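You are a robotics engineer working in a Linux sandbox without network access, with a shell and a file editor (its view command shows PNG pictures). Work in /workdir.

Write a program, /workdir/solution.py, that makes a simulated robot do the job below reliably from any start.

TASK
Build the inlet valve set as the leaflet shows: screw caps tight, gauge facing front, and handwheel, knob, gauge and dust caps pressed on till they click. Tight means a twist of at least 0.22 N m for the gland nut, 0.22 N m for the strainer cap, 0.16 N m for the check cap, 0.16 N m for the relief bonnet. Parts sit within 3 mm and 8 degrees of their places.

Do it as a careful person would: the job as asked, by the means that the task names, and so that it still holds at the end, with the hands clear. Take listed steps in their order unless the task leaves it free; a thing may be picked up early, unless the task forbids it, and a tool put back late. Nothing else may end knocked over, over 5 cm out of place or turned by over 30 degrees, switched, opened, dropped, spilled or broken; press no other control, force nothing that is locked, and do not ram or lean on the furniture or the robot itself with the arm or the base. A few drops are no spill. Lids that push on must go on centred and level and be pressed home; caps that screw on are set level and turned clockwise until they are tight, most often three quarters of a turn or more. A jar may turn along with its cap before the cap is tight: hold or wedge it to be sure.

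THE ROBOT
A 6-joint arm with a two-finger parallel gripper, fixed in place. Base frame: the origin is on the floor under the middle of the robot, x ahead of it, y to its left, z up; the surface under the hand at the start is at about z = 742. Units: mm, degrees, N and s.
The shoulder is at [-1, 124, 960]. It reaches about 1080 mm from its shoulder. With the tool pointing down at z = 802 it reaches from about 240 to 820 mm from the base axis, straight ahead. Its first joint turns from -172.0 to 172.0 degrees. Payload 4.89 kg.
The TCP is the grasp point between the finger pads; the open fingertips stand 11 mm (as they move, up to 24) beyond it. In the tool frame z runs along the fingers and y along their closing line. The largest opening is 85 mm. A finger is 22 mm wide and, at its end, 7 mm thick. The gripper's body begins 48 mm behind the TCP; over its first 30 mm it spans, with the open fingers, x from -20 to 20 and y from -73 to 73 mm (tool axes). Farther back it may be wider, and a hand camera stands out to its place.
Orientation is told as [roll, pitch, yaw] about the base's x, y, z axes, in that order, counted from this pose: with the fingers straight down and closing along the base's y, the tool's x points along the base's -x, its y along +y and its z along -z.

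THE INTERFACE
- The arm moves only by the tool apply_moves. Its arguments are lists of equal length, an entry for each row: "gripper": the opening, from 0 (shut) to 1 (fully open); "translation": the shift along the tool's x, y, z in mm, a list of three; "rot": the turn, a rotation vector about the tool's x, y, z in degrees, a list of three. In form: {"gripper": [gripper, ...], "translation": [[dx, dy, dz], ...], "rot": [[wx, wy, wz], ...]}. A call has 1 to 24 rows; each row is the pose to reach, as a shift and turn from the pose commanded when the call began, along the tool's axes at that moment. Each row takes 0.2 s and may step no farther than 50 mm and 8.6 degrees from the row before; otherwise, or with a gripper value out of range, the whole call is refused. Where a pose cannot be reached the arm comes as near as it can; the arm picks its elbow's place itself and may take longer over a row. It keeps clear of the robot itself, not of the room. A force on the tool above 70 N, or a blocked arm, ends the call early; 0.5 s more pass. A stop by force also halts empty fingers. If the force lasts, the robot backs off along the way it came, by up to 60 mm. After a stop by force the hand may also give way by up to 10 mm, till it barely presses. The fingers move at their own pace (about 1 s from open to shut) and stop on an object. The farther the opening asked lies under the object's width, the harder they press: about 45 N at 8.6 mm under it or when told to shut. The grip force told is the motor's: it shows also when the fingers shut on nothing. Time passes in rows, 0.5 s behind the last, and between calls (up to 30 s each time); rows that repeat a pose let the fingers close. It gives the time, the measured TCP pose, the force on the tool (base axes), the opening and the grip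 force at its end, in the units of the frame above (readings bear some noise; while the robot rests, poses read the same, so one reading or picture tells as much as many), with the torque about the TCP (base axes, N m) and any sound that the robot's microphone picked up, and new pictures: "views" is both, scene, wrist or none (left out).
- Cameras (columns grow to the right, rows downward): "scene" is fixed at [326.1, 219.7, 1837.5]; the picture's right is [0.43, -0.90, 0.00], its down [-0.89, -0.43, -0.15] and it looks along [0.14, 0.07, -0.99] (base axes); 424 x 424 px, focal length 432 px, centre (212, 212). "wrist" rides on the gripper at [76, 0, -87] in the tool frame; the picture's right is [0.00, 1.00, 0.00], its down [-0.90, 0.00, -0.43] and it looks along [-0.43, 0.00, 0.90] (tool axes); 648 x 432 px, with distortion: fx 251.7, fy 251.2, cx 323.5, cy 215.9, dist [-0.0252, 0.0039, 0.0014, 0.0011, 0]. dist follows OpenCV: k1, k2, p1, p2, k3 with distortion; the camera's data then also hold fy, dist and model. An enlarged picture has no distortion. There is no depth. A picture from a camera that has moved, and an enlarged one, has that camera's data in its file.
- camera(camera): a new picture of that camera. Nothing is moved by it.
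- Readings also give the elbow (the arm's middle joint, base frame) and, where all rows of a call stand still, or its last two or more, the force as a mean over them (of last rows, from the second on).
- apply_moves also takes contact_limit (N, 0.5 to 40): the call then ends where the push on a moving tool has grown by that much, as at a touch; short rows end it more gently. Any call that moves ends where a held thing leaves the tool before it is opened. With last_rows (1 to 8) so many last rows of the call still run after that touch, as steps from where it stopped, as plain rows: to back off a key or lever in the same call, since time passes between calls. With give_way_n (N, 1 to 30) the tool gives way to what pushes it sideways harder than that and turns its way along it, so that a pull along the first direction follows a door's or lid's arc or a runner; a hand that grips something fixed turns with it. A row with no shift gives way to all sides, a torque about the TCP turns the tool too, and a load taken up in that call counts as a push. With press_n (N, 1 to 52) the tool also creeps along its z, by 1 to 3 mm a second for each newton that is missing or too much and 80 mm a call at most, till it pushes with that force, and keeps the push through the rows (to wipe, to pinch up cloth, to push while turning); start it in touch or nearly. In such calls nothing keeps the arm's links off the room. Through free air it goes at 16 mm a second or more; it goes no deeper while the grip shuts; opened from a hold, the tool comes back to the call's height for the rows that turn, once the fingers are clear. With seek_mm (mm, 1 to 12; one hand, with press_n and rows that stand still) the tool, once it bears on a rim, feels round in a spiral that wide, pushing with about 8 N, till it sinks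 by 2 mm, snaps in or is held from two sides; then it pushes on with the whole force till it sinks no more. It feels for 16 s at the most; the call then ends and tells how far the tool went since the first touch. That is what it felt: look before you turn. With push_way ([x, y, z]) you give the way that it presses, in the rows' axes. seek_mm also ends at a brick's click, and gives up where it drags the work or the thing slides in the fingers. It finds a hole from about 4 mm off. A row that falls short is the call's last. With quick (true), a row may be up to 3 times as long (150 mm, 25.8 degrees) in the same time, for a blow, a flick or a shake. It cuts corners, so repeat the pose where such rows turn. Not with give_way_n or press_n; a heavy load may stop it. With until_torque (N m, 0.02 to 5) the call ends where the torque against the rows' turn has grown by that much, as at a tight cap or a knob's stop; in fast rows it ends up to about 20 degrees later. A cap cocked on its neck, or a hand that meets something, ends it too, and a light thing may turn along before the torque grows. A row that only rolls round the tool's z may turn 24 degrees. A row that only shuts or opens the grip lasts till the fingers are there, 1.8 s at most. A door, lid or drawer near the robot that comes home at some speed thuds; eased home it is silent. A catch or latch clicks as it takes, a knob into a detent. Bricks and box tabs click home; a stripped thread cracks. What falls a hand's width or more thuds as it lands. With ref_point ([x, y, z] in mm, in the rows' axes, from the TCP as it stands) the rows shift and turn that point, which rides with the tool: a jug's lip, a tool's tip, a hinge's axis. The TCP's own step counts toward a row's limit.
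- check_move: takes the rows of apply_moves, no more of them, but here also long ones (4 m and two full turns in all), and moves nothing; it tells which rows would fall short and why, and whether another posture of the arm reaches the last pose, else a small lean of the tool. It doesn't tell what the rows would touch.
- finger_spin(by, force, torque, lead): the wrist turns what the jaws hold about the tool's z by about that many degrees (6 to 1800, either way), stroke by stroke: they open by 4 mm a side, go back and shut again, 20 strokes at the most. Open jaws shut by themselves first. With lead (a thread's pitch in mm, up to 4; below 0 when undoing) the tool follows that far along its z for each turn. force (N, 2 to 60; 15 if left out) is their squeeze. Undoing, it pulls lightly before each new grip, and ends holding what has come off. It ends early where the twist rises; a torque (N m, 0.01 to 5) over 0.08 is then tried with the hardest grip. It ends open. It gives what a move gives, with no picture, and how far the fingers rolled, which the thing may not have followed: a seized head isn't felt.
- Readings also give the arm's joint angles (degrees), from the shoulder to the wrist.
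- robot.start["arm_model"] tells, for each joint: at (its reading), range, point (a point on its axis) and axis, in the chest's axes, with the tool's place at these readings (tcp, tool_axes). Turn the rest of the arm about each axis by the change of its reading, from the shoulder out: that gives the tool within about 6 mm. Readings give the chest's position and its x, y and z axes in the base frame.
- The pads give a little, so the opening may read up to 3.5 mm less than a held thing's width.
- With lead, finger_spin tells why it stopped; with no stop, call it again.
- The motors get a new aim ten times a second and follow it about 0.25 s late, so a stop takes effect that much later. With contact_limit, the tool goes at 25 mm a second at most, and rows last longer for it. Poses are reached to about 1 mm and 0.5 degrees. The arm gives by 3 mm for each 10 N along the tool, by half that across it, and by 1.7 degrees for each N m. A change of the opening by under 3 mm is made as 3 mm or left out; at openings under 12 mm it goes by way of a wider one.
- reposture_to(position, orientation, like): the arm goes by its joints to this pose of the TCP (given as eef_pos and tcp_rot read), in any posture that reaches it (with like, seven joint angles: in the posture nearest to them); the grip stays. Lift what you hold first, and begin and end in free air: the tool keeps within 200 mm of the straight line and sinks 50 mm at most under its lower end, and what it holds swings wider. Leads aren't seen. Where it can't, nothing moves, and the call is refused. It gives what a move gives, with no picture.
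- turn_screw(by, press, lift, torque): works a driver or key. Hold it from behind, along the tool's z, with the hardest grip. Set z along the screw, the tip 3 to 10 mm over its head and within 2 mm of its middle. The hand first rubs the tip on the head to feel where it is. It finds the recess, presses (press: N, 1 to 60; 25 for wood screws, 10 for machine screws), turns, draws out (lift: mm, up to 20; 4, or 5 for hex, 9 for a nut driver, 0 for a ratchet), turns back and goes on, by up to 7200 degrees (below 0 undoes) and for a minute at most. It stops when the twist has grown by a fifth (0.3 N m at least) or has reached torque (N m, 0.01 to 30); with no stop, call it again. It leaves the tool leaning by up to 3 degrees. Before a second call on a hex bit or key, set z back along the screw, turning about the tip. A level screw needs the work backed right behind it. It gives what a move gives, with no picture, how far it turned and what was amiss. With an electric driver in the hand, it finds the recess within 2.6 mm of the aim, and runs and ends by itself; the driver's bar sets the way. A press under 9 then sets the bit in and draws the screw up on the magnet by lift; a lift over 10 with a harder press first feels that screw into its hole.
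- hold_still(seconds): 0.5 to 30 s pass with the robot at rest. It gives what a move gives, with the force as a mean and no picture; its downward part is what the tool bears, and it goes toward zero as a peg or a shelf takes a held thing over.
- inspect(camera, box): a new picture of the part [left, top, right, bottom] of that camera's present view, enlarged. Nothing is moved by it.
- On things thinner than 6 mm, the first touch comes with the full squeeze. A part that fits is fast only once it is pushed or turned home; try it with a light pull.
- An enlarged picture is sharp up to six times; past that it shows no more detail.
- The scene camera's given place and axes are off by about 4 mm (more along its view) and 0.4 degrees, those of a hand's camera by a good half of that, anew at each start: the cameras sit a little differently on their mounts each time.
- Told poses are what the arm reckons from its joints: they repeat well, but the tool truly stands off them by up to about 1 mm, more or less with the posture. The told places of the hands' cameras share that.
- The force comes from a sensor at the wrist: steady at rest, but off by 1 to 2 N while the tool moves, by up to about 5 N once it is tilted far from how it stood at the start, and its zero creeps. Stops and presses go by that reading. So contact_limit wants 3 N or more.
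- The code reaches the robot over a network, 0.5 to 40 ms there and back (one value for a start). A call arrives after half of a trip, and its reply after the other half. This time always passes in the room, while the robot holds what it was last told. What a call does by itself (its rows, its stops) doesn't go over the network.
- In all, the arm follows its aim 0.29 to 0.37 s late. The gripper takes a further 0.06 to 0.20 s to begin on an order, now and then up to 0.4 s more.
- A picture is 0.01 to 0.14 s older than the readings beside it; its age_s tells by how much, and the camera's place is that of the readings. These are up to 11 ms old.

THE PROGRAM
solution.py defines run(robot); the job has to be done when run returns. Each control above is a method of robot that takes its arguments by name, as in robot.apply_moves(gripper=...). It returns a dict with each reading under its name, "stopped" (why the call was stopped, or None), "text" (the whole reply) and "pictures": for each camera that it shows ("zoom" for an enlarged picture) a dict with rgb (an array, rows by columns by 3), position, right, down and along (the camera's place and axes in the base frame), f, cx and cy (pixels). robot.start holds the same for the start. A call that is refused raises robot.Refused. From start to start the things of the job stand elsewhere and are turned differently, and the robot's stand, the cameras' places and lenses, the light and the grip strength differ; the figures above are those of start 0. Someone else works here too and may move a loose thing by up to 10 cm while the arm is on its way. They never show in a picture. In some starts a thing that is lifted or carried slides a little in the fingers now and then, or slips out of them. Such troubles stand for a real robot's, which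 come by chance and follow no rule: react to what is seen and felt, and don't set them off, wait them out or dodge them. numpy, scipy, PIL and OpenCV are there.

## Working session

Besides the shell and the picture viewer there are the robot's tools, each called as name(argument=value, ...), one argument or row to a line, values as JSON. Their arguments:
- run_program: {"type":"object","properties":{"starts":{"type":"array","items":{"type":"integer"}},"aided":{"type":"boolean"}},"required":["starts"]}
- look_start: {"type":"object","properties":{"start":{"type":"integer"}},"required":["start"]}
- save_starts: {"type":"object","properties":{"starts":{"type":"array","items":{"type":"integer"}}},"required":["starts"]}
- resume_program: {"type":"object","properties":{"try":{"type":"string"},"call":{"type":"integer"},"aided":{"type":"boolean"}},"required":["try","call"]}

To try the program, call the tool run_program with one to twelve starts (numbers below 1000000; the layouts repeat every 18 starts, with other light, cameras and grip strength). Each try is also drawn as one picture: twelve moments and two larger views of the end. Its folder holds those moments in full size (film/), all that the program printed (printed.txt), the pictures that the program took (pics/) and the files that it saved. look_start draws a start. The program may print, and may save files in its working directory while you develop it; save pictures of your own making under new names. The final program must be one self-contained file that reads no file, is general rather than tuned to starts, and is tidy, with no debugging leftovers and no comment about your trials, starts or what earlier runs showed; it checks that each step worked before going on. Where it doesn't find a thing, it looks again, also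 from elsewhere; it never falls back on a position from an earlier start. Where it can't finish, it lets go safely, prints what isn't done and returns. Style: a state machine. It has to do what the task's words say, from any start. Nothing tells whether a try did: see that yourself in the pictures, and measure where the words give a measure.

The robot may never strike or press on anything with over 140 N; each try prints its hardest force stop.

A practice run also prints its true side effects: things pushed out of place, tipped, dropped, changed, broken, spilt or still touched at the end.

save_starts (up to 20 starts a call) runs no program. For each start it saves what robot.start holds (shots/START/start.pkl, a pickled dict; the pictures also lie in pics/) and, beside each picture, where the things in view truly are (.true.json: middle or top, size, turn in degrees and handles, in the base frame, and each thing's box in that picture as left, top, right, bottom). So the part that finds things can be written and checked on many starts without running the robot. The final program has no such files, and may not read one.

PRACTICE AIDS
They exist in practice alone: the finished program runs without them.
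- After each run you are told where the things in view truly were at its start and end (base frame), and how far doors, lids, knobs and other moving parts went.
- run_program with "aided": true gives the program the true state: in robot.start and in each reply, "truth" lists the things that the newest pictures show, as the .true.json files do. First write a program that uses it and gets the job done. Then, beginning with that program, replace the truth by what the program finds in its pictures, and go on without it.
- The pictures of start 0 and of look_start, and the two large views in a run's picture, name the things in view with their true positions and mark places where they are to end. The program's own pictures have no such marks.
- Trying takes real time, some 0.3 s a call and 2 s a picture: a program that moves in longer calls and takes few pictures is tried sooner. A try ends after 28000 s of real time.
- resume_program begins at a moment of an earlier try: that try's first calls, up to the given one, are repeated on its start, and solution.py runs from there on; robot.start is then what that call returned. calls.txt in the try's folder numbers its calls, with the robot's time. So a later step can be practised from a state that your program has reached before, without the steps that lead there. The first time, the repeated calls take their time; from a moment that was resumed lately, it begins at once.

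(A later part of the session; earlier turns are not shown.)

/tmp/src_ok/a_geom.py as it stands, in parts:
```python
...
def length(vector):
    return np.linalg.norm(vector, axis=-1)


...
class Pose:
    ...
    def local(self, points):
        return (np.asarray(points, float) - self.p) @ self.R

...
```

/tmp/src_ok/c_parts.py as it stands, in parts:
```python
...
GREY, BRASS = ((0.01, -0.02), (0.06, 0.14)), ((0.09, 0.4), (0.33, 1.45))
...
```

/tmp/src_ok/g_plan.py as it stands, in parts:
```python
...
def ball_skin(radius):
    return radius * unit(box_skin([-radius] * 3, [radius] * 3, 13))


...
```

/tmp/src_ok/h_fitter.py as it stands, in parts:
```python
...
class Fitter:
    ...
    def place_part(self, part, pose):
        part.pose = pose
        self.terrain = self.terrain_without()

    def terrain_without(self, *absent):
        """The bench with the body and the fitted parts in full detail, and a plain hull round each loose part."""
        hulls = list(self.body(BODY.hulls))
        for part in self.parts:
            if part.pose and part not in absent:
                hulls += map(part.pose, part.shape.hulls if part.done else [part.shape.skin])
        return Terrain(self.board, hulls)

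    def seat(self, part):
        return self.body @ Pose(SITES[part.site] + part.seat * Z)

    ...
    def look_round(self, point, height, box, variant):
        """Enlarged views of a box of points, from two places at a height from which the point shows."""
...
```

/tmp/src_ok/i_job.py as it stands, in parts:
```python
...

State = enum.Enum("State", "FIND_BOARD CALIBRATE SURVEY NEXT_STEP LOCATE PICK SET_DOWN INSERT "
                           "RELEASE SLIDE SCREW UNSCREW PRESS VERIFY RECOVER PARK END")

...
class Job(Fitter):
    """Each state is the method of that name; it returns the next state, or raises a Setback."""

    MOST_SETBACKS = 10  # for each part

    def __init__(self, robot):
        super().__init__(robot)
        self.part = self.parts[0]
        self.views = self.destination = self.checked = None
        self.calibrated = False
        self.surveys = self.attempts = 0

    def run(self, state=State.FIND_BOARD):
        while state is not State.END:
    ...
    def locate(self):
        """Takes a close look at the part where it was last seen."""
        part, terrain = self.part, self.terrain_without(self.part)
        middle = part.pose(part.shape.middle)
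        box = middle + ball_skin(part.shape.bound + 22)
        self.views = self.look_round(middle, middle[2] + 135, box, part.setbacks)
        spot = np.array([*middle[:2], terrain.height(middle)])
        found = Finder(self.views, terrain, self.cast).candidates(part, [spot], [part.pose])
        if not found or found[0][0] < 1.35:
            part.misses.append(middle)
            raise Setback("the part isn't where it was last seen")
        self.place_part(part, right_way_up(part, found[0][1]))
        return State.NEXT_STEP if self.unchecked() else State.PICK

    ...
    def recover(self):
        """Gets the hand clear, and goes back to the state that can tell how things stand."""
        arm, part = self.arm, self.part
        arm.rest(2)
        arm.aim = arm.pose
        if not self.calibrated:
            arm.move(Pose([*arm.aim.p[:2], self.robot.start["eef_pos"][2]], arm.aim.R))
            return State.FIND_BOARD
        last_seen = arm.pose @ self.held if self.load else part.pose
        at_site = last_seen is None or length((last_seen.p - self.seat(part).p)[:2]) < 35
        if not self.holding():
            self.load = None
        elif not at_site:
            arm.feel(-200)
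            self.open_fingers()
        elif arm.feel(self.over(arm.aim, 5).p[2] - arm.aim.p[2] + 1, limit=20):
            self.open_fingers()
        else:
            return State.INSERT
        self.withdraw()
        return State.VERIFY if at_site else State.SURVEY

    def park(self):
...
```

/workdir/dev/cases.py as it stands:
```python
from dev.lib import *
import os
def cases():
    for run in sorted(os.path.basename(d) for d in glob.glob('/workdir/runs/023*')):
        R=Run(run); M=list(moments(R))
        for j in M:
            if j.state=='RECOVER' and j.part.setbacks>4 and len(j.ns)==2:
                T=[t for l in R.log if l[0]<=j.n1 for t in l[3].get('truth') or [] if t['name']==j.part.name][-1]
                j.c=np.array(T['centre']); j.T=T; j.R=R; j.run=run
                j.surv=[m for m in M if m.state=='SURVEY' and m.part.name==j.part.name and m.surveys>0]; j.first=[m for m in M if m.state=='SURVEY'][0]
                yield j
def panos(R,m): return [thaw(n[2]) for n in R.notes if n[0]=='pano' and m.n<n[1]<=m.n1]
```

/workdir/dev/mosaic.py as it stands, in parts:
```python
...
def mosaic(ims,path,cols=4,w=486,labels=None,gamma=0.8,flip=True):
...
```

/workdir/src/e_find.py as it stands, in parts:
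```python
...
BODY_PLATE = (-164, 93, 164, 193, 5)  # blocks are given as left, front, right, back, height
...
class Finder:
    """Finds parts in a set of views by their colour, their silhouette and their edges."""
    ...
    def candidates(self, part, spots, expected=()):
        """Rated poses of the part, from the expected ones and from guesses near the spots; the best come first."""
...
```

```bash
cd /workdir && cat src/d_view.py
```

```text
# ----------------------------------------------------------------------- pictures and fitting


def fingertip(gap):
    """How far the fingertips stand beyond the TCP at an opening: they swing on links."""
    return np.sqrt(57.5 ** 2 - (gap / 2 - 5.5) ** 2) - 33.3


def finger_boxes(gap):
    """The fingers and their links as boxes (low and high corner) in the tool's axes."""
    half, tip = gap / 2, fingertip(gap)
    boxes = [((-11, half, tip - 38), (11, half + 7.5, tip)),
             ((-11, half + 2, tip - 38), (11, half + 12, tip - 18)),
             ((-14, half + 1, tip - 50), (14, half + 21, tip - 32)),
             ((-20, 0.6 * half, -80), (20, max(half + 31, 62), tip - 50))]
    mirror = np.array([1, -1, 1])
    return [np.sort(np.array(box) * side, 0) for box in boxes for side in (1, mirror)]


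def tool_pose(reply):
    return Pose(reply["eef_pos"], Rotation.from_euler("xyz", reply["tcp_rot"], degrees=True).as_matrix() @ DOWN)


class View:
    """A picture with its camera's pose and lens, and the hand as it stood in it."""

    def __init__(self, picture, mount=np.zeros(6), tool=None, gap=85.0):
        axes = np.column_stack([picture["right"], picture["down"], picture["along"]])
        self.told = Pose(picture["position"], Rotation.from_matrix(axes).as_matrix())
        self.pose = self.told.nudged(mount)
        self.focal = np.array([picture["f"], picture.get("fy", picture["f"])])
        self.centre = np.array([picture["cx"], picture["cy"]]) - 0.5
        self.radial = picture["dist"][:2] if "dist" in picture else None
        self.rgb, self.tool, self.gap = picture["rgb"], tool, gap
        self.size = np.array(self.rgb.shape[1::-1])
        self.blurred = {}

    def tones(self, blur):
        """Log brightness, redness and yellowness; the last two hardly change in shadows."""
        if blur not in self.blurred:
            red, green, blue = cv2.split(np.log(cv2.GaussianBlur(self.rgb.astype(np.float32), (0, 0), blur) + 6))
            self.blurred[blur] = cv2.merge([(red + green + blue) / 3, red - green, (red + green) / 2 - blue])
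        return self.blurred[blur]

    def hues(self, cast):
        """Redness and yellowness without the camera's colour cast, as one index for each pixel."""
        steps = np.uint16(np.clip((self.tones(0.8)[..., 1:] - np.float32(cast)) * 50 + 128.5, 0, 255))
        return steps[..., 0] * 256 + steps[..., 1]

    def project(self, points, pose=None):
        local = (pose or self.pose).local(points)
        flat = local[..., :2] / np.maximum(local[..., 2:], 1.0)
        if self.radial is not None:
            square = np.minimum((flat ** 2).sum(-1, keepdims=True), 4.0)
            flat = flat * (1 + self.radial[0] * square + self.radial[1] * square ** 2)
        return flat * self.focal + self.centre

    def scale(self, point):
        """Pixels for each mm at a point."""
        return self.focal[0] / max(self.pose.local(point)[2], 1.0)

    def blur(self, point):
        """The smoothing that suits edges at a point."""
        return 1.3 if self.scale(point) > 5 else 0.8

    def sees(self, points, margin=3):
        """Which of the points are in the picture and not behind a finger."""
        pixels = self.project(points)
        seen = ((pixels > margin) & (pixels < self.size - 1 - margin)).all(-1)
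        if self.tool is not None:
            eye = self.tool.local(self.pose.p)
            rays = self.tool.local(points[seen]) - eye + 1e-9
            free = np.ones(len(rays), bool)
            for low, high in finger_boxes(self.gap):
                ends = (low - 0.7 - eye) / rays, (high + 0.7 - eye) / rays
                enter, leave = np.minimum(*ends).max(1), np.maximum(*ends).min(1)
                free &= (enter > leave) | (enter > 1) | (leave < 0)
            seen[seen] = free
        return seen

    def shows(self, points, covers):
        """Which of the points are seen, and hidden by none of the covers (each a thing and its pose)."""
        seen = self.sees(points)
        for cover, place in covers:
            seen &= ~cover.hides(place.local(points), place.local(self.pose.p))
        return seen


def sample(image, pixels):
    pixels = np.float32(pixels)
    return cv2.remap(image, pixels[..., 0], pixels[..., 1], cv2.INTER_LINEAR, borderMode=cv2.BORDER_REPLICATE)


class Trace:
    """The edges of a posed shape in one view, with the picture's edges found across each of their points."""

    def __init__(self, view, shape, pose, reach, covers=()):
        self.view = view
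        self.scale = view.scale(pose(shape.middle))
        points, tangents = shape.edges(pose.local(view.pose.p), max(0.9, 3.5 / self.scale))
        seen = view.shows(pose(points), covers)
        self.points = points[seen]
        if not seen.any():
            return
        self.pixels = view.project(pose(self.points))
        along = unit(view.project(pose(self.points + 0.1 * tangents[seen])) - self.pixels)
        self.normals = along[:, ::-1] * [1, -1]
        half = int(reach * self.scale) + 3
        across = np.arange(-half - 1, half + 2)
        line = self.pixels[:, None] + across[:, None] * self.normals[:, None]
        blur = view.blur(pose.p)
        tones = sum(sample(view.tones(blur), line + k * blur * along[:, None]) for k in (-1.5, 0, 1.5)) / 3
        emphasis = np.float32([0.1, 1.5, 1.1] if shape.patterned else [1, 1.6, 1.3])
        slope = length((tones[:, 2:] - tones[:, :-2]) * emphasis) * blur
        before, peak, after = slope[:, :-2], slope[:, 1:-1], slope[:, 2:]
        self.strength = ((peak > before) & (peak >= after)) * peak ** 2 / (peak ** 2 + 0.08 ** 2)
        self.offsets = across[2:-2] + np.clip((after - before) / (2 * (2 * peak - before - after) + 1e-9), -1, 1)

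    def match(self, moved, width):
        """For points moved across by some pixels: the offset of the edge near each, and how firm it is."""
        width = np.hypot(width * self.scale, 0.6)
        weights = self.strength * np.exp(-0.5 * ((self.offsets - moved[:, None]) / width) ** 2)
        total = weights.sum(1) + 1e-9
        return (weights * self.offsets).sum(1) / total, np.minimum(total, 1.0)

    def firmness(self):
        """How firm the picture's edge is right at each of the points."""
        return self.match(np.zeros(len(self.points)), 0.3)[1] if len(self.points) else np.zeros(0)


def align(shape, views, place, slack, widths, covers=(), camera=None):
    """Finds the change, each entry within about its slack, that lays the shape's edges on those in the views.

    place(change) gives the shape's pose and camera(change, view) that of a camera. The edges are
    sought within each of the widths in turn. Returns the change and the share of edges found.
    """
    slack = np.asarray(slack, float)
    free = np.diag(slack)[slack > 0]
    amount = np.zeros(len(free))
    share = 0.0
    for width in widths:
        change = amount @ free
        for view in views if camera else ():
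            view.pose = camera(change, view)
        traces = [Trace(view, shape, place(change), 3 * width, covers) for view in views]
        traces = [trace for trace in traces if len(trace.points) > 5]
        if not traces:
            return change, 0.0
        trials = [(trial, place(trial)) for trial in change + 1e-3 * free]
        slopes = []
        for trace in traces:
            pixels = [trace.view.project(pose(trace.points), camera and camera(trial, trace.view))
                      for trial, pose in trials]
            slopes.append(1e3 * ((np.array(pixels) - trace.pixels) * trace.normals).sum(2).T)
        step = np.zeros(len(free))
        for narrowing in np.linspace(1.0, 0.6, 8):
            normal, target, found = np.eye(len(free)), -amount, []
            for trace, slope in zip(traces, slopes):
                offsets, firmness = trace.match(slope @ step, width * narrowing)
                weights = firmness / (9 * ((width * trace.scale) ** 2 + 0.4))
                normal = normal + slope.T @ (slope * weights[:, None])
                target = target + slope.T @ (weights * offsets)
                found.append(firmness)
            step = np.linalg.solve(normal, target)
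        amount = amount + step
        share = np.concatenate(found).mean()
    return amount @ free, share


def fit(shape, views, pose, slack, widths=(1.5, 0.8, 0.4, 0.2), axes=np.eye(3), covers=()):
    """Refines a pose; slack limits its shifts along and turns about the axes. Also gives the share of edges found."""
    pivot = pose(shape.middle)

    def place(change):
        return pose.turned(turn(axes @ change[3:]), pivot).shifted(axes @ change[:3])

    change, share = align(shape, views, place, slack, widths, covers)
    return place(change), share
```

```bash
cd /workdir && (time ./py dev/t_find.py close) 2>&1 | tail -22; mv src src_new && cp -r /tmp/src_ok src && ./py dev/t_find.py close; rm -r src; mv src_new src; ls src
```

```text
seat bush        212/129  215/137  198/137  194/119  205/141  194/120  215/129  202/133  193/147  211/138 
strainer basket  185/180  192/188  190/185  191/187  191/186  193/188  185/180  190/187  193/189  188/183 
check poppet     206/177  207/177  212/183  203/177  207/178  208/116  208/179  204/177  210/124  208/180 
relief piston    193/ 92  203/ 92  197/ 97  205/102  181/ 95  197/ 89  205/ 87  193/ 83  224/114  218/109 
tap spindle      195/123  220/173  220/169  207/112  217/140  217/148  209/114  217/167  218/142  220/173 
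filter seal      215/100  226/ 97  219/ 97  222/103  216/ 99  217/100  219/ 98  220/ 94  219/ 99  219/ 95 
check spring     184/102  187/ 93  188/ 94  184/ 87  172/ 90  184/ 98  184/102  176/ 83  188/ 95  189/ 97 
relief spring    208/ 95  205/ 95  210/ 93  205/ 92  207/ 96  208/ 94  167/123  207/ 84  206/100  197/ 90 
spring collar    217/121  217/121  218/119  217/112  214/110  218/109  217/118  212/117  214/120  216/119 
gland nut        210/173  224/170  216/157  211/172  207/170  207/174  200/136  217/169  197/141  214/172 
strainer cap     207/165  209/157  210/160  206/165  207/163  205/166  210/164  202/156  209/165  207/160 
check cap        206/161  214/164  208/163  209/163  212/164  211/164  213/165  208/160  210/163  212/166 
relief bonnet    191/ 95  179/ 90  194/ 90  184/109  183/ 97  197/100  167/ 95  173/ 80  180/ 91  189/ 91 
handwheel        226/209  221/200  229/208  221/205  227/207  230/211  232/211  225/204  224/205  231/210 
test knob        226/203  228/201  224/201  226/202  225/200  225/201  224/199  226/197  225/201  223/200 
pressure gauge   213/156  215/157  208/162 

real	1m17.647s
user	2m9.291s
sys	0m0.992s
seat bush        212/140  215/136  198/137  194/140  205/141  194/150  215/129  202/134  193/151  211/138 
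strainer basket  185/180  192/188  190/185  191/187  191/186  193/188  185/180  190/187  193/189  188/183 
check poppet     206/177  207/177  212/183  203/177  207/178  208/111  208/179  204/177  211/126  208/180 
relief piston    193/ 97  203/ 94  197/ 97  205/102  181/ 98  197/ 91  205/ 96  193/ 92  224/107  218/ 99 
tap spindle      195/125  220/173  220/169  207/120  217/172  217/148  209/115  217/167  218/142  220/173 
filter seal      215/100  226/ 97  219/ 97  222/103  216/ 98  217/100  219/ 96  220/ 93  219/ 99  219/ 96 
check spring     184/102  187/ 96  188/ 91  184/ 97  172/ 65  184/ 98  184/ 75  176/ 71  188/ 72  189/ 77 
relief spring    208/103  205/ 88  210/ 77  205/ 81  207/ 72  208/ 77  167/121  207/ 78  206/ 96  197/ 82 
spring collar    217/120  217/115  218/115  217/118  214/111  218/109  217/115  212/109  214/109  216/106 
gland nut        210/173  224/170  216/147  211/172  207/170  207/174  201/137  217/169  203/141  214/172 
strainer cap     207/129  209/131  210/134  206/133  207/126  205/132  210/125  202/119  209/130  207/126 
check cap        206/161  214/164  208/163  209/163  212/164  211/164  213/165  208/160  210/163  212/166 
relief bonnet    191/ 95  179/ 78  194/ 91  184/114  183/156  197/100  167/ 74  173/ 86  180/ 93  189/ 90 
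handwheel        226/209  221/200  229/208  221/205  227/207  230/211  232/211  225/204  224/205  231/210 
test knob        226/204  228/202  224/201  226/202  225/200  225/202  224/200  226/197  225/201  223/200 
pressure gauge   213/156  215/153  208/151 
a_geom.py
b_shape.py
c_parts.py
d_view.py
e_find.py
f_arm.py
g_plan.py
h_fitter.py
i_job.py
```

```bash
cd /workdir && cat > /tmp/e1.py <<'EOF'
from dev.edit import *
sub('i_job',
'''"FIND_BOARD CALIBRATE SURVEY NEXT_STEP LOCATE PICK SET_DOWN INSERT "
                           "RELEASE SLIDE SCREW UNSCREW PRESS VERIFY RECOVER PARK END")''',
'''"FIND_BOARD CALIBRATE SURVEY NEXT_STEP LOCATE PICK SET_DOWN INSERT "
                           "RELEASE SLIDE SCREW UNSCREW PRESS VERIFY RECOVER SEARCH PARK END")''',
'''self.views = self.destination = self.checked = None''',
'''self.views = self.destination = self.checked = self.last_seen = None''',
'''            self.checked = None
            return State.SURVEY''',
'''            self.checked, self.last_seen = None, seat
            return State.SEARCH''',
'''        last_seen = arm.pose @ self.held if self.load else part.pose
        at_site = last_seen is None or length((last_seen.p - self.seat(part).p)[:2]) < 35
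''',
'''        self.last_seen = arm.pose @ self.held if self.load else part.pose or self.seat(part)
        at_site = length((self.last_seen.p - self.seat(part).p)[:2]) < 35
''',
'''        return State.VERIFY if at_site else State.SURVEY
''',
'''        return State.VERIFY if at_site else State.SEARCH

    def search(self):
        """Looks closely at the body's plate if a grey part was lost near it: from afar it hardly shows there."""
        part = self.part
        x, y, _ = self.board.local(self.last_seen.p)
        left, front, right, _, height = BODY_PLATE
        if GREY not in part.hues or y < front - 30 or not left - 20 < x < right + 20:
            return State.SURVEY
        middle = self.board([np.clip(x, left + 40, right - 40), front + 14, height])
        views = self.look_round(middle, middle[2] + 135, middle + ball_skin(70), part.setbacks)
        spots = [middle + side * self.board.R[:, 0] for side in (-36, 0, 36)]
        found = Finder(views, self.terrain_without(part), self.cast).candidates(part, spots)
        if not found or found[0][0] < self.SURE_RATING:
            return State.SURVEY
        self.place_part(part, found[0][1])
        return State.LOCATE
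''',
'''    MOST_SETBACKS = 10  # for each part
''',
'''    MOST_SETBACKS = 10  # for each part
    SURE_RATING = 1.35  # see Finder.mark
''',
'''found[0][0] < 1.35:
            part.misses''','''found[0][0] < self.SURE_RATING:
            part.misses''')
EOF
./py /tmp/e1.py && grep -n "self.views" src/i_job.py src/h_fitter.py; cat dev/trace.py; cat src/f_arm.py
```

```text
src/i_job.py:21:        self.views = self.destination = self.checked = self.last_seen = None
src/i_job.py:120:        self.views = self.look_round(middle, middle[2] + 135, box, part.setbacks)
src/i_job.py:122:        found = Finder(self.views, terrain, self.cast).candidates(part, [spot], [part.pose])
src/i_job.py:256:        self.views = self.look_round(top, max(top[2] + 45, seat.p[2] + 100), box, part.setbacks)
src/i_job.py:257:        stack = self.measure_stack(part, self.views, [(shape, seat)])
src/i_job.py:259:        pose = Finder(self.views, terrain, self.cast, stack).on_site(part, seat, perch)


import traceback as _tb, base64 as _b64, zlib as _zlib, builtins as _bi
np.set_printoptions(precision=1,suppress=True,linewidth=250)
def _freeze(x):
    if isinstance(x,Pose): return ('Pose',x.p.tolist(),x.R.tolist())
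    if isinstance(x,np.ndarray): return ('arr',x.tolist())
    if isinstance(x,Part): return ('Part',x.name)
    if isinstance(x,list): return [_freeze(y) for y in x]
    if isinstance(x,np.generic): return x.item()
    return x
def _melt(x,job):
    if isinstance(x,tuple) and x and x[0]=='Pose': return Pose(*x[1:])
    if isinstance(x,tuple) and x and x[0]=='arr': return np.array(x[1])
    if isinstance(x,tuple) and x and x[0]=='Part': return next(p for p in job.parts if p.name==x[1])
    if isinstance(x,list): return [_melt(y,job) for y in x]
    return x
_STATIC=('name','shape','hues','site','seat','tip','onto','torque','clicks','snug','reversible','shade','stands')
def _snap(job):
    return dict(job={k:_freeze(v) for k,v in vars(job).items() if k not in('robot','arm','eye','parts','terrain','views') and not callable(v) or isinstance(v,Pose)},
                parts=[{k:_freeze(v) for k,v in vars(p).items() if k not in _STATIC} for p in job.parts],
                arm={k:_freeze(getattr(job.arm,k)) for k in('aim','opening','clicked','pose','gap','force')},mount=job.eye.mount.tolist())
def _restore(job,s):
    for k,v in s['job'].items(): setattr(job,k,_melt(v,job))
    for p,d in zip(job.parts,s['parts']):
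        for k,v in d.items(): setattr(p,k,_melt(v,job))
    for k,v in s['arm'].items(): setattr(job.arm,k,_melt(v,job))
    job.eye.mount=np.array(s['mount']); job.terrain=job.terrain_without()
_RESUME=None; _STOP=None; _HOOK=None
class _Halt(Exception): pass
def run(robot):
    r=_Proxy(robot); notes=[]; f=open('trace.txt','w',buffering=1); G=globals(); said=[]
    def log(*a,**k): _bi.print(*a,file=f)
    def say(*a,**k):
        log(*a)
        if not str(a[0]).startswith('   #'): said.append(' '.join(map(str,a)))
    G['print']=say; G['log']=log
    if 'eef_pos' not in r.start or _RESUME: r.start=dict(r.hold_still(seconds=.5)); r.start['pictures']=r.camera(camera='wrist')['pictures']
    job=Job(r); r.verbose=True; state=State.FIND_BOARD
    if _RESUME:
        name,s=_pickle.loads(_zlib.decompress(_b64.b64decode(_RESUME))); _restore(job,s); state=State[name]; r.frame=job.body
    L=lambda pose:pose and '%s ax%s'%(job.body.local(pose.p),np.degrees(np.arcsin(np.clip(pose.axis@job.body.R,-1,1))))
    def wrapm(obj,name,after):
        old=getattr(obj,name)
        def new(*a,**k):
            o=old(*a,**k); after(o,*a); return o
        setattr(obj,name,new)
    def viewed(v,*a): v.n=r.n
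    wrapm(Eye,'view',viewed)
    def pano(v,*a):
        d=dict(v.__dict__); d['rgb']=cv2.imencode('.png',np.uint8(v.rgb+.5))[1]; d['blurred']={}
        for k in('told','pose','tool'): d[k]=(d[k].p,d[k].R)
        notes.append(('pano',r.n,d))
    wrapm(Eye,'panorama',pano)
    wrapm(Finder,'sort_out',lambda o,*a:log('  survey','; '.join('%s %s'%(p.name,L(q)) for p,q in o.items())))
    wrapm(Finder,'candidates',lambda o,F,p,sp,*e:e and log('  cands',[v.n for v in F.views],' | '.join('%.2f %s'%(s,L(q)) for s,q in o[:3])))
    wrapm(Finder,'presence',lambda o,F,p,q:log('  presence %.2f'%o,[v.n for v in F.views],L(q)))
    cur=[None]
    olds=Arm.settle
    def news(s,*g):
        n=r.n; olds(s,*g); notes.append(('settle',n,r.n,g[-1].p))
    Arm.settle=news
    wrapm(Finder,'mark',lambda o,F,p,q,v:cur[0]=='PICK' and log('  mark %.2f'%o))
    oldfit=G['fit']
    def newfit(shape,views,pose,*a,**k):
        o=oldfit(shape,views,pose,*a,**k); who=_tb.extract_stack(limit=2)[0].name
        if who not in('refine','attempt','on_site'):
            R=views[0].tool.R if who=='measure_load' else job.body.R
            log('  fit',who,[v.n for v in views],'d',np.round((o[0].p-(job.arm.pose@job.held if who=='measure_load' else pose).p)@R,2).tolist(),'rot',rotvec(o[0].R@(job.arm.pose@job.held if who=='measure_load' else pose).R.T)@R,'%.2f'%o[1])
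        return o
    G['fit']=newfit
    for st in State:
        if st is State.END: continue
        def make(st,old):
            def new():
                notes.append(('state',r.n,st.name,job.part.name,_snap(job))); cur[0]=st.name
                if job.body: r.frame=job.body
                log('==',st.name,job.part.name,'#%d t=%.0f'%(r.n,r.last['time']),L(job.part.pose) or '')
                if _STOP and (st.name,job.part.name)==_STOP: raise _Halt
                if _HOOK:
                    o=_HOOK(job,st)
                    if o: return o
                return old()
            return new
        setattr(job,st.name.lower(),make(st,getattr(job,st.name.lower())))
    try: job.run(state)
    except _Halt: pass
    except Exception: say(_tb.format_exc()[-900:])
    finally:
        r.dump(notes); _bi.print('\n'.join(said))
# --------------------------------------------------------------------------------- the robot


class Setback(Exception):
    """Something didn't go as planned; the job recovers and tries again."""


class Slip(Setback):
    """The robot has felt a thing leave its fingers."""


class Wrist:
    """How the arm and its wrist stand for a place of the TCP and a direction of the fingers."""

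    SHOULDER = np.array([60.0, 0, 960])
    UPPER_ARM, FOREARM = 425, 392

    def __init__(self, place, direction):
        self.direction = direction
        centre = place - 242 * direction
        outward = (centre - self.SHOULDER) * [1, 1, 0]
        self.radius, self.outward = length(outward), unit(outward)
        side = turn((90 - np.degrees(np.arcsin(min(134 / self.radius, 1)))) * Z) @ self.outward
        self.inward = unit(np.cross(side, direction))
        self.housings = centre + np.array([0 * Z, 100 * self.inward, 100 * self.inward - 134 * side])
        self.stretch = length(self.housings[2] - self.SHOULDER)

    def cramped(self):
        """Whether the arm would fold up too tightly, or lean back toward the robot's mast."""
        cosine = (self.UPPER_ARM ** 2 + self.stretch ** 2 - self.FOREARM ** 2) / (2 * self.UPPER_ARM * self.stretch)
        backward = np.degrees(np.arccos(min(cosine, 1))) - angle_between(self.housings[2] - self.SHOULDER, Z)
        return self.radius < 265 or self.stretch < 160 or backward > 14

    def spin(self, axes):
        """The last joint's angle for these axes of the tool."""
        return np.degrees(np.arctan2(-axes[:, 1] @ self.inward, axes[:, 0] @ self.inward))

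    def axes(self, spin):
        return np.column_stack([self.inward, np.cross(self.direction, self.inward), self.direction]) @ turn(spin * Z)


def spin_of(tool):
    return Wrist(tool.p, tool.axis).spin(tool.R)


def reachable(tool):
    wrist = Wrist(tool.p, tool.axis)
    return wrist.stretch < 790 and abs(wrist.spin(tool.R)) < 168 and not wrist.cramped()


def uncramped(tool):
    """The tool pose, taken as far from the robot as the arm needs."""
    while (wrist := Wrist(tool.p, tool.axis)).cramped():
        tool = tool.shifted(4 * wrist.outward)
    return tool


def between(start, goal, shares):
    """Tool poses on the straight way between two, turning the way that the last joint allows."""
    first, last = spin_of(start), spin_of(goal)
    lean = rotvec(swing(start.axis, goal.axis))
    places = [start.p + share * (goal.p - start.p) for share in shares]
    return [Pose(place, Wrist(place, turn(share * lean) @ start.axis).axes(first + share * (last - first)))
            for place, share in zip(places, shares)]


def waypoints(poses):
    """A chain of tool poses, filled in with small steps."""
    way = [poses[0]]
    for start, goal in zip(poses, poses[1:]):
        count = max(length(goal.p - start.p) / 15, abs(spin_of(goal) - spin_of(start)) / 8,
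                    angle_between(start.axis, goal.axis) / 3)
        way += between(start, goal, np.linspace(0, 1, int(count) + 2)[1:])
    return way


def paced(poses, stride):
    """Rows along a chain of tool poses that start and end gently, and rise or sink at half the pace."""
    def effort(start, goal):
        turned = max(length(rotvec(goal.R @ start.R.T)), abs(spin_of(goal) - spin_of(start)))
        return max(length((goal.p - start.p) * [1, 1, 2]) / stride, turned / 7, 1e-6)

    way = waypoints(poses)
    marks = np.cumsum([0, *map(effort, way, way[1:])])
    speeds = np.convolve(np.ones(int(marks[-1]) + 1), np.ones(3))
    places = np.interp(np.cumsum(speeds)[:-1] / speeds.sum() * marks[-1], marks, np.arange(len(way)))
    return [between(way[int(place)], way[int(place) + 1], [place % 1])[0] for place in places] + [way[-1]] * 2


class Arm:
    """Moves the tool to poses in the base frame and keeps the newest readings."""

    WIDEST = 85.0
    GIVE = 0.45  # mm for each N of a downward push

    def __init__(self, robot):
        self.robot = robot
        self.clicked = False
        self.read(robot.start)
        self.aim = self.pose
        self.opening = min(self.gap, self.WIDEST)

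    def read(self, reply):
        self.pose = tool_pose(reply)
        self.gap = reply["finger_gap"]
        self.force = np.array(reply["ft_force"])
        self.clicked |= any(sound in str(reply.get("heard")) for sound in ("snap", "click"))
        return reply

    def rest(self, seconds):
        self.read(self.robot.hold_still(seconds=seconds))

    def follow(self, poses, **options):
        """Runs rows of poses; tells why they were stopped, if they were."""
        for first in range(0, len(poses), 24):
            batch = poses[first:first + 24]
            steps, unloaded = [self.aim.inverse() @ pose for pose in batch], self.force
            reply = self.robot.apply_moves(gripper=[float(self.opening / self.WIDEST)] * len(steps),
                                           translation=[step.p.tolist() for step in steps],
                                           rot=[rotvec(step.R).tolist() for step in steps], **options)
            stopped = self.read(reply)["stopped"]
            self.aim = self.pose if stopped else batch[-1]
            if "press_n" in options:
                self.aim = self.pose.shifted(self.GIVE * (unloaded - self.force) * Z)
            if stopped and "left the tool" in stopped:
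                raise Slip("the part slipped out of the fingers")
            if stopped:
                return stopped
            if length(self.pose.p - self.aim.p) > 8 + 0.7 * length(self.force):
                self.aim = self.pose
                raise Setback("a pose is out of reach")
        return None

    def move(self, *goals, stride=40):
        """Goes through the goals in free air and comes to rest."""
        stopped = self.follow(paced([self.aim, *goals], stride))
        if stopped:
            raise Setback(f"a move was {stopped}")
        # Rows are relative, so the aim as reckoned here has to be kept from drifting off the true one.
        self.aim = between(self.aim, self.pose, [0.5])[0]

    def settle(self, *goals):
        """Goes through goals near by, and takes out what the joints' friction leaves it short sideways."""
        self.move(*goals, stride=15)
        for _ in range(3):
            error = (goals[-1].p - self.pose.p) * [1, 1, 0]
            if length(error) > 0.65:
                self.follow([self.aim.shifted(error)] * 2)

    def feel(self, rise, limit=4.0, stride=2.5):
        """Goes straight up or down until the force has changed by the limit; tells whether it has."""
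        start = self.aim
        heights = np.linspace(0, rise, int(abs(rise) / stride) + 2)[1:]
        for leg in np.array_split(heights, len(heights) // 22 + 1):
            rows = [start.shifted(height * Z) for height in [*leg, leg[-1], leg[-1]]]
            if stopped := self.follow(rows, contact_limit=limit):
                if "row's line" in stopped:
                    self.aim = start.shifted((self.pose.p - start.p) * Z)
                return True
        return False

    def grip(self, opening):
        self.opening = float(np.clip(opening, 0, self.WIDEST))
        self.follow([self.aim] * 3)

    def seek(self, force):
        """Feels round for the way in while pushing down."""
        self.follow([self.aim] * 6, press_n=force, seek_mm=4, push_way=(-Z @ self.aim.R).tolist())

    def screw(self, angle, torque):
        """Turns what is between the jaws stroke by stroke; tells whether the twist has reached the torque."""
        reply = self.read(self.robot.finger_spin(by=angle, force=25, torque=torque, lead=float(np.sign(angle)) * 1.7))
        self.aim, self.opening = self.pose, min(self.gap, self.WIDEST)
        return "rose to the torque" in str(reply["stopped"])


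class Eye:
    """The wrist camera."""

    def __init__(self, arm):
        self.arm = arm
        self.mount = np.zeros(6)
        self.wide = View(arm.robot.start["pictures"]["wrist"])
        self.on_tool = arm.pose.inverse() @ self.wide.told

    def view(self, picture):
        return View(picture, self.mount, self.arm.pose, self.arm.gap)

    def glance(self):
        return self.view(self.arm.robot.camera(camera="wrist")["pictures"]["wrist"])

    def enlarged(self, box):
        return self.arm.robot.inspect(camera="wrist", box=[int(side) for side in box])["pictures"]["zoom"]

    def panorama(self):
        """All that shows ahead of the fingers, pieced together from enlarged pictures."""
        tiles = [self.enlarged((left, top, left + 232, top + 155)) for top in (0, 140) for left in (0, 208, 416)]
        whole = dict(tiles[0], cx=tiles[0]["cx"] - 12, cy=tiles[0]["cy"] - 22)
        total = np.zeros((780, 1750, 4), np.float32)
        for tile in tiles:
            weight = np.outer(*(np.bartlett(count) ** 3 for count in tile["rgb"].shape[:2]))[..., None]
            scale = whole["f"] / tile["f"]
            shift = [whole[centre] - 0.5 - scale * (tile[centre] - 0.5) for centre in ("cx", "cy")]
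            total += cv2.warpAffine(np.float32(np.dstack([tile["rgb"] * weight, weight])),
                                    np.column_stack([scale * np.eye(2), shift]), total.shape[1::-1])
        return self.view(dict(whole, rgb=np.uint8(total[..., :3] / np.maximum(total[..., 3:], 1e-20) + 0.5)))

    def zoom(self, points):
        """An enlarged view that holds the points."""
        pixels = self.wide.project(points, self.arm.pose @ self.on_tool.nudged(self.mount))
        low, high = np.clip([pixels.min(0), pixels.max(0)], 0, self.wide.size)
        half = np.maximum((high - low) / 2, 34)
        centre = np.clip((low + high) / 2, half, self.wide.size - half)
        return self.view(self.enlarged(np.round([*(centre - half), *(centre + half)])))

    def close_up(self, shape, pose, margin):
        return self.zoom((pose(shape.skin[::3])[:, None] + margin * np.vstack([np.eye(3), -np.eye(3)])).reshape(-1, 3))
```

```bash
cd /workdir && sed -i 's/self.views = self.destination/self.destination/; s/self\.views/views/g' src/i_job.py && sed -i "s/lambda o,F,p,sp,\*e:e and log/lambda o,F,p,sp,*e:(e or cur[0]=='SEARCH') and log/" dev/trace.py && grep -n "views" src/i_job.py && ./build hook=dev/hook_plate.py
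```

```text
41:        home, views = self.arm.aim, []
45:            views += [View(self.robot.camera(camera="scene")["pictures"]["scene"]), self.eye.glance()]
46:            board, score = match_board(views)
54:        """Finds the valve body and how the camera sits on the hand, from six views and one touch."""
55:        arm, eye, views = self.arm, self.eye, []
61:            views.append(eye.zoom(self.body(box)))
62:        share, body, mount = match_body(views, self.body)
83:        views = []
89:                views.append(self.eye.panorama())
90:        self.cast = colour_cast(views, self.board)
92:        for part, pose in Finder(views, self.terrain_without(*loose), self.cast).sort_out(loose).items():
120:        views = self.look_round(middle, middle[2] + 135, box, part.setbacks)
122:        found = Finder(views, terrain, self.cast).candidates(part, [spot], [part.pose])
256:        views = self.look_round(top, max(top[2] + 45, seat.p[2] + 100), box, part.setbacks)
257:        stack = self.measure_stack(part, views, [(shape, seat)])
259:        pose = Finder(views, terrain, self.cast, stack).on_site(part, seat, perch)
308:        views = self.look_round(middle, middle[2] + 135, middle + ball_skin(70), part.setbacks)
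310:        found = Finder(views, self.terrain_without(part), self.cast).candidates(part, spots)
```

run_program(
  starts=[1,7,9,15,16,17],
  aided=true,
)

```text
start 1: the program ran to its end; ended at 964 s after 571 calls; force stops 0; side effects: none; picture: runs/024_start1/film.png
truly, at the start (base frame, mm): seat bush middle [492.0, 191.0, 753.0], turned -60.0 degrees; tap spindle middle [451.0, 299.0, 771.0], turned 68.0 degrees; strainer basket middle [463.0, 362.0, 762.0], turned -48.0 degrees; fibre seal middle [505.0, 282.0, 757.0], turned -53.0 degrees; fibre seal middle [624.0, 122.0, 757.0], turned -53.0 degrees; check poppet middle [458.0, 254.0, 762.0], turned -116.0 degrees; check spring middle [654.0, 473.0, 759.0], turned -77.0 degrees; relief piston middle [593.0, 158.0, 771.0], turned -129.0 degrees; relief spring middle [553.0, 124.0, 762.0], turned -80.0 degrees; spring collar middle [807.0, 127.0, 758.0], turned -53.0 degrees; gland nut middle [319.0, 465.0, 759.0], turned -95.0 degrees; tap handwheel middle [478.0, 568.0, 752.0], turned -53.0 degrees; strainer cap middle [520.0, 512.0, 764.0], turned -53.0 degrees; check cap middle [539.0, 219.0, 764.0], turned -130.0 degrees; relief bonnet middle [596.0, -139.0, 751.0], turned -70.0 degrees; test knob middle [771.0, -74.0, 753.0], turned -53.0 degrees
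truly, at the end (base frame, mm): seat bush middle [609.0, 400.0, 801.0], turned -158.0 degrees; tap spindle middle [451.0, 299.0, 771.0], turned 68.0 degrees; strainer basket middle [650.0, 348.0, 810.0], turned -114.0 degrees; fibre seal middle [505.0, 282.0, 757.0], turned -53.0 degrees; fibre seal middle [624.0, 122.0, 757.0], turned -53.0 degrees; check poppet middle [704.0, 223.0, 761.0], turned -120.0 degrees; check spring middle [654.0, 473.0, 759.0], turned -77.0 degrees; relief piston middle [593.0, 158.0, 771.0], turned -129.0 degrees; relief spring middle [553.0, 124.0, 762.0], turned -80.0 degrees; spring collar middle [807.0, 127.0, 758.0], turned -53.0 degrees; gland nut middle [319.0, 465.0, 759.0], turned -95.0 degrees; tap handwheel middle [478.0, 568.0, 752.0], turned -53.0 degrees; strainer cap middle [609.0, 275.0, 766.0], turned 98.0 degrees; check cap middle [689.0, 295.0, 816.0], turned 73.0 degrees; relief bonnet middle [596.0, -139.0, 751.0], turned -70.0 degrees; test knob middle [771.0, -74.0, 753.0], turned -53.0 degrees
seat bush, INSERT: EXP dropped
strainer basket, INSERT: EXP dropped
check poppet, INSERT: EXP dropped
check poppet, PICK: no hold brings the part any further
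check poppet, PICK: no hold brings the part any further
check poppet, PICK: no hold brings the part any further
check poppet, PICK: no hold brings the part any further
EXP GIVE UP check poppet
strainer cap, INSERT: EXP dropped
strainer cap, LOCATE: the part isn't where it was last seen
strainer cap, LOCATE: the part isn't where it was last seen
strainer cap, LOCATE: the part isn't where it was last seen
strainer cap, LOCATE: the part isn't where it was last seen
EXP GIVE UP strainer cap
check cap, INSERT: EXP dropped
The valve set is built.

start 7: the program ran to its end; ended at 1237 s after 612 calls; force stops 0; side effects: none; picture: runs/024_start7/film.png
truly, at the start (base frame, mm): seat bush middle [101.0, 478.0, 765.0], turned 44.0 degrees; tap spindle middle [90.0, 632.0, 783.0], turned -60.0 degrees; strainer basket middle [333.0, 409.0, 774.0], turned -131.0 degrees; fibre seal middle [260.0, 406.0, 768.0], turned -40.0 degrees; fibre seal middle [413.0, 276.0, 768.0], turned -40.0 degrees; check poppet middle [172.0, 350.0, 762.0], turned 159.0 degrees; relief piston middle [420.0, 329.0, 783.0], turned 132.0 degrees; relief spring middle [467.0, 189.0, 773.0], turned -161.0 degrees; spring collar middle [590.0, 323.0, 770.0], turned -40.0 degrees; gland nut middle [156.0, 531.0, 771.0], turned -159.0 degrees; tap handwheel middle [171.0, 679.0, 764.0], turned -40.0 degrees; strainer cap middle [231.0, 612.0, 775.0], turned -82.0 degrees; check cap middle [321.0, 345.0, 776.0], turned 125.0 degrees; relief bonnet middle [602.0, 265.0, 774.0], turned 68.0 degrees; test knob middle [599.0, 118.0, 765.0], turned -40.0 degrees; pressure gauge middle [696.0, 232.0, 799.0], turned -40.0 degrees
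truly, at the end (base frame, mm): seat bush middle [337.0, 545.0, 813.0], turned 111.0 degrees; tap spindle middle [90.0, 632.0, 783.0], turned -60.0 degrees; fibre seal middle [260.0, 406.0, 768.0], turned -40.0 degrees; fibre seal middle [413.0, 276.0, 768.0], turned -40.0 degrees; relief piston middle [429.0, 321.0, 783.0], turned 129.0 degrees; relief spring middle [467.0, 189.0, 773.0], turned -161.0 degrees; spring collar middle [590.0, 323.0, 770.0], turned -40.0 degrees; gland nut middle [156.0, 531.0, 771.0], turned -159.0 degrees; tap handwheel middle [171.0, 679.0, 764.0], turned -40.0 degrees; strainer cap middle [386.0, 502.0, 827.0], turned 34.0 degrees; check cap middle [437.0, 459.0, 828.0], turned 107.0 degrees; relief bonnet middle [602.0, 265.0, 774.0], turned 68.0 degrees; test knob middle [599.0, 118.0, 765.0], turned -40.0 degrees; pressure gauge middle [696.0, 232.0, 799.0], turned -40.0 degrees; dust cap middle [144.0, 618.0, 766.0], turned 115.0 degrees; dust cap middle [534.0, 176.0, 766.0], turned 53.0 degrees
seat bush, INSERT: EXP dropped
strainer basket, INSERT: EXP dropped
check poppet, PICK: the part has moved
check poppet, INSERT: EXP dropped
check spring, INSERT: EXP dropped
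strainer cap, INSERT: EXP dropped
check cap, INSERT: EXP dropped
check cap, INSERT: the part slipped out of the fingers
The valve set is built.

start 9: the program ran to its end; ended at 1148 s after 649 calls; force stops 0; side effects: none; picture: runs/024_start9/film.png
truly, at the start (base frame, mm): seat bush middle [410.0, 366.0, 759.0], turned -10.0 degrees; tap spindle middle [369.0, 401.0, 777.0], turned 128.0 degrees; strainer basket middle [759.0, 366.0, 768.0], turned 89.0 degrees; fibre seal middle [498.0, 335.0, 762.0], turned -54.0 degrees; fibre seal middle [614.0, 172.0, 762.0], turned -54.0 degrees; check poppet middle [475.0, 508.0, 768.0], turned -70.0 degrees; check spring middle [613.0, 276.0, 765.0], turned -144.0 degrees; relief piston middle [747.0, 113.0, 777.0], turned -62.0 degrees; relief spring middle [646.0, 232.0, 767.0], turned -70.0 degrees; spring collar middle [798.0, 174.0, 764.0], turned -54.0 degrees; gland nut middle [414.0, 508.0, 765.0], turned -60.0 degrees; tap handwheel middle [458.0, 627.0, 758.0], turned -176.0 degrees; strainer cap middle [518.0, 564.0, 769.0], turned -54.0 degrees; check cap middle [556.0, 254.0, 770.0], turned -54.0 degrees; relief bonnet middle [662.0, 18.0, 768.0], turned 47.0 degrees; test knob middle [757.0, -27.0, 759.0], turned -54.0 degrees
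truly, at the end (base frame, mm): seat bush middle [574.0, 423.0, 764.0], turned 20.0 degrees; tap spindle middle [369.0, 401.0, 777.0], turned 128.0 degrees; fibre seal middle [498.0, 335.0, 762.0], turned -54.0 degrees; fibre seal middle [614.0, 172.0, 762.0], turned -54.0 degrees; check spring middle [631.0, 316.0, 762.0], turned -137.0 degrees; relief piston middle [747.0, 113.0, 777.0], turned -62.0 degrees; relief spring middle [647.0, 232.0, 767.0], turned -70.0 degrees; spring collar middle [798.0, 174.0, 764.0], turned -54.0 degrees; gland nut middle [414.0, 508.0, 765.0], turned -60.0 degrees; tap handwheel middle [458.0, 627.0, 758.0], turned -176.0 degrees; strainer cap middle [644.0, 398.0, 821.0], turned -147.0 degrees; check cap middle [682.0, 344.0, 822.0], turned 108.0 degrees; relief bonnet middle [662.0, 18.0, 768.0], turned 47.0 degrees; test knob middle [757.0, -27.0, 759.0], turned -54.0 degrees; pressure gauge middle [879.0, 61.0, 793.0], turned -54.0 degrees; dust cap middle [407.0, 573.0, 760.0], turned -94.0 degrees
seat bush, INSERT: EXP dropped
seat bush, PICK: no hold brings the part any further
seat bush, PICK: no hold brings the part any further
seat bush, PICK: no hold brings the part any further
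seat bush, PICK: no hold brings the part any further
EXP GIVE UP seat bush
strainer basket, INSERT: EXP dropped
check poppet, INSERT: EXP dropped
check spring, INSERT: EXP dropped
check spring, SURVEY: the part is nowhere in sight
check spring, LOCATE: the part isn't where it was last seen
check spring, SURVEY: the part is nowhere in sight
check spring, SURVEY: the part is nowhere in sight
EXP GIVE UP check spring
strainer cap, INSERT: the part slipped out of the fingers
check cap, INSERT: EXP dropped
The valve set is built.

start 15: the program ran to its end; ended at 1243 s after 680 calls; force stops 0; side effects: none; picture: runs/024_start15/film.png
truly, at the start (base frame, mm): seat bush middle [248.0, 557.0, 766.0], turned -169.0 degrees; tap spindle middle [179.0, 540.0, 784.0], turned 176.0 degrees; strainer basket middle [375.0, 509.0, 775.0], turned 21.0 degrees; fibre seal middle [365.0, 440.0, 770.0], turned -44.0 degrees; fibre seal middle [508.0, 300.0, 770.0], turned -44.0 degrees; check poppet middle [204.0, 730.0, 756.0], turned -137.0 degrees; check spring middle [394.0, 621.0, 772.0], turned -44.0 degrees; relief piston middle [416.0, 253.0, 772.0], turned -175.0 degrees; relief spring middle [650.0, 309.0, 775.0], turned -130.0 degrees; spring collar middle [688.0, 334.0, 771.0], turned -44.0 degrees; gland nut middle [336.0, 347.0, 767.0], turned -2.0 degrees; tap handwheel middle [294.0, 719.0, 765.0], turned -44.0 degrees; strainer cap middle [358.0, 655.0, 777.0], turned -162.0 degrees; check cap middle [396.0, 392.0, 778.0], turned 113.0 degrees; relief bonnet middle [529.0, 231.0, 776.0], turned 170.0 degrees; test knob middle [683.0, 129.0, 766.0], turned -44.0 degrees
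truly, at the end (base frame, mm): seat bush middle [429.0, 544.0, 774.0], turned 56.0 degrees; tap spindle middle [180.0, 540.0, 784.0], turned 176.0 degrees; fibre seal middle [365.0, 440.0, 770.0], turned -44.0 degrees; fibre seal middle [508.0, 300.0, 770.0], turned -44.0 degrees; check spring middle [440.0, 442.0, 765.0], turned -125.0 degrees; relief piston middle [416.0, 253.0, 772.0], turned -175.0 degrees; relief spring middle [650.0, 309.0, 775.0], turned -130.0 degrees; spring collar middle [688.0, 334.0, 771.0], turned -44.0 degrees; gland nut middle [335.0, 347.0, 767.0], turned -2.0 degrees; tap handwheel middle [294.0, 719.0, 765.0], turned -44.0 degrees; strainer cap middle [497.0, 527.0, 828.0], turned 151.0 degrees; check cap middle [545.0, 481.0, 830.0], turned -75.0 degrees; relief bonnet middle [529.0, 231.0, 776.0], turned 170.0 degrees; test knob middle [683.0, 129.0, 766.0], turned -44.0 degrees; pressure gauge middle [788.0, 237.0, 801.0], turned -44.0 degrees; dust cap middle [250.0, 656.0, 767.0], turned -104.0 degrees
seat bush, INSERT: EXP dropped
seat bush, PICK: no hold brings the part any further
seat bush, PICK: no hold brings the part any further
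seat bush, PICK: no hold brings the part any further
seat bush, PICK: no hold brings the part any further
EXP GIVE UP seat bush
strainer basket, INSERT: EXP dropped
check poppet, INSERT: EXP dropped
check spring, INSERT: EXP dropped
check spring, LOCATE: the part isn't where it was last seen
check spring, LOCATE: the part isn't where it was last seen
check spring, LOCATE: the part isn't where it was last seen
check spring, LOCATE: the part isn't where it was last seen
EXP GIVE UP check spring
strainer cap, INSERT: EXP dropped
check cap, INSERT: EXP dropped
The valve set is built.

start 16: the program ran to its end; ended at 1055 s after 547 calls; force stops 0; side effects: none; picture: runs/024_start16/film.png
truly, at the start (base frame, mm): seat bush middle [268.0, 464.0, 748.0], turned 142.0 degrees; tap spindle middle [325.0, 664.0, 778.0], turned 87.0 degrees; strainer basket middle [505.0, 691.0, 769.0], turned -18.0 degrees; fibre seal middle [419.0, 454.0, 764.0], turned -41.0 degrees; fibre seal middle [569.0, 322.0, 764.0], turned -41.0 degrees; check poppet middle [189.0, 645.0, 757.0], turned -117.0 degrees; check spring middle [462.0, 682.0, 766.0], turned -48.0 degrees; relief piston middle [466.0, 299.0, 766.0], turned 132.0 degrees; relief spring middle [726.0, 99.0, 769.0], turned -164.0 degrees; spring collar middle [747.0, 365.0, 765.0], turned -41.0 degrees; gland nut middle [226.0, 582.0, 767.0], turned 79.0 degrees; tap handwheel middle [334.0, 728.0, 759.0], turned -41.0 degrees; strainer cap middle [386.0, 682.0, 771.0], turned -41.0 degrees; check cap middle [504.0, 369.0, 772.0], turned -131.0 degrees; relief bonnet middle [565.0, 125.0, 758.0], turned 61.0 degrees; test knob middle [753.0, 160.0, 760.0], turned -41.0 degrees
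truly, at the end (base frame, mm): seat bush middle [497.0, 591.0, 808.0], turned 169.0 degrees; tap spindle middle [325.0, 664.0, 778.0], turned 87.0 degrees; fibre seal middle [419.0, 454.0, 764.0], turned -41.0 degrees; fibre seal middle [569.0, 322.0, 764.0], turned -41.0 degrees; check poppet middle [521.0, 524.0, 765.0], turned -129.0 degrees; check spring middle [462.0, 682.0, 766.0], turned -48.0 degrees; relief piston middle [466.0, 299.0, 766.0], turned 132.0 degrees; relief spring middle [726.0, 99.0, 769.0], turned -164.0 degrees; spring collar middle [747.0, 365.0, 765.0], turned -41.0 degrees; gland nut middle [226.0, 582.0, 767.0], turned 79.0 degrees; tap handwheel middle [334.0, 728.0, 759.0], turned -41.0 degrees; strainer cap middle [546.0, 548.0, 823.0], turned 147.0 degrees; check cap middle [596.0, 504.0, 824.0], turned -121.0 degrees; relief bonnet middle [565.0, 125.0, 758.0], turned 61.0 degrees; test knob middle [753.0, 160.0, 760.0], turned -41.0 degrees; pressure gauge middle [852.0, 273.0, 795.0], turned -41.0 degrees
seat bush, INSERT: EXP dropped
strainer basket, PICK: the part has moved
strainer basket, INSERT: EXP dropped
check poppet, INSERT: EXP dropped
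check poppet, PICK: no hold brings the part any further
check poppet, PICK: no hold brings the part any further
check poppet, PICK: no hold brings the part any further
check poppet, PICK: no hold brings the part any further
EXP GIVE UP check poppet
strainer cap, INSERT: EXP dropped
check cap, INSERT: EXP dropped
The valve set is built.

start 17: the program ran to its end; ended at 830 s after 387 calls; force stops 0; side effects: none; picture: runs/024_start17/film.png
truly, at the start (base frame, mm): seat bush middle [461.0, 232.0, 752.0], turned 45.0 degrees; tap spindle middle [396.0, 433.0, 782.0], turned 175.0 degrees; strainer basket middle [581.0, 278.0, 773.0], turned 29.0 degrees; fibre seal middle [529.0, 303.0, 767.0], turned -59.0 degrees; fibre seal middle [631.0, 131.0, 767.0], turned -59.0 degrees; check poppet middle [466.0, 311.0, 773.0], turned -155.0 degrees; check spring middle [572.0, 362.0, 770.0], turned 107.0 degrees; relief piston middle [631.0, 47.0, 782.0], turned 65.0 degrees; relief spring middle [642.0, -63.0, 760.0], turned -160.0 degrees; spring collar middle [814.0, 117.0, 769.0], turned -59.0 degrees; gland nut middle [377.0, 492.0, 770.0], turned -90.0 degrees; tap handwheel middle [529.0, 602.0, 763.0], turned -55.0 degrees; strainer cap middle [569.0, 530.0, 774.0], turned -59.0 degrees; check cap middle [574.0, 196.0, 775.0], turned -78.0 degrees; relief bonnet middle [720.0, -136.0, 770.0], turned -59.0 degrees; test knob middle [756.0, -80.0, 764.0], turned -59.0 degrees
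truly, at the end (base frame, mm): seat bush middle [646.0, 410.0, 812.0], turned 92.0 degrees; tap spindle middle [396.0, 433.0, 782.0], turned 175.0 degrees; fibre seal middle [529.0, 303.0, 767.0], turned -59.0 degrees; fibre seal middle [631.0, 131.0, 767.0], turned -59.0 degrees; relief piston middle [631.0, 47.0, 782.0], turned 65.0 degrees; relief spring middle [642.0, -63.0, 760.0], turned -160.0 degrees; spring collar middle [814.0, 117.0, 769.0], turned -59.0 degrees; gland nut middle [377.0, 492.0, 770.0], turned -90.0 degrees; tap handwheel middle [529.0, 602.0, 763.0], turned -55.0 degrees; strainer cap middle [680.0, 353.0, 826.0], turned -101.0 degrees; check cap middle [713.0, 296.0, 827.0], turned -65.0 degrees; relief bonnet middle [720.0, -136.0, 770.0], turned -59.0 degrees; test knob middle [757.0, -80.0, 764.0], turned -59.0 degrees; pressure gauge middle [885.0, -3.0, 798.0], turned -59.0 degrees; dust cap middle [468.0, 552.0, 765.0], turned -59.0 degrees; dust cap middle [721.0, -20.0, 765.0], turned -59.0 degrees
seat bush, INSERT: EXP dropped
strainer basket, INSERT: EXP dropped
check poppet, INSERT: EXP dropped
check spring, INSERT: EXP dropped
strainer cap, INSERT: EXP dropped
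check cap, INSERT: EXP dropped
The valve set is built.
```

```bash
cd /workdir && grep -h "EXP true\|EXP GIVE" runs/024*/trace.txt; sed -i "s/runs\/023\*/runs\/'+os.environ.get('RUN','023')+'*/" dev/cases.py && cat > /tmp/c.py <<'EOF'
from dev.cases import *
ims=[]
for j in cases():
    V=j.get(); ims+= [v.rgb for v in V]; print(j.run,j.part.name,j.board.local(j.c),j.T.get('tilt'))
mosaic(ims,'/tmp/v/x.png',6,260)
EOF
RUN=024 ./py /tmp/c.py
```

```text
EXP GIVE UP check poppet
EXP true [ 48.9 -29.   12.5] 106
EXP GIVE UP strainer cap
EXP true [-25.2 -69.7  21.5] 161
EXP GIVE UP seat bush
EXP true [-126.8  -35.6   16.3] 90
EXP GIVE UP check spring
EXP true [-19.6 -56.8  12.3] 90
EXP GIVE UP check poppet
EXP true [-71.4 -33.7  12.3] 106
EXP GIVE UP seat bush
EXP true [-127.3  -41.8   12.5] 0
EXP GIVE UP check spring
EXP true [  0.2 -54.7  18.5] 0
024_start1 check poppet [ 48.94 126.03  12.53] 106
024_start1 strainer cap [-25.16  85.25  21.53] 161
024_start15 seat bush [-126.78  119.43   16.25] 90
024_start15 check spring [-19.57  98.22  12.25] 90
024_start16 check poppet [-71.37 121.27  12.33] 106
024_start9 seat bush [-127.27  113.22   12.53] 0
024_start9 check spring [  0.21 100.33  18.53] 0
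```

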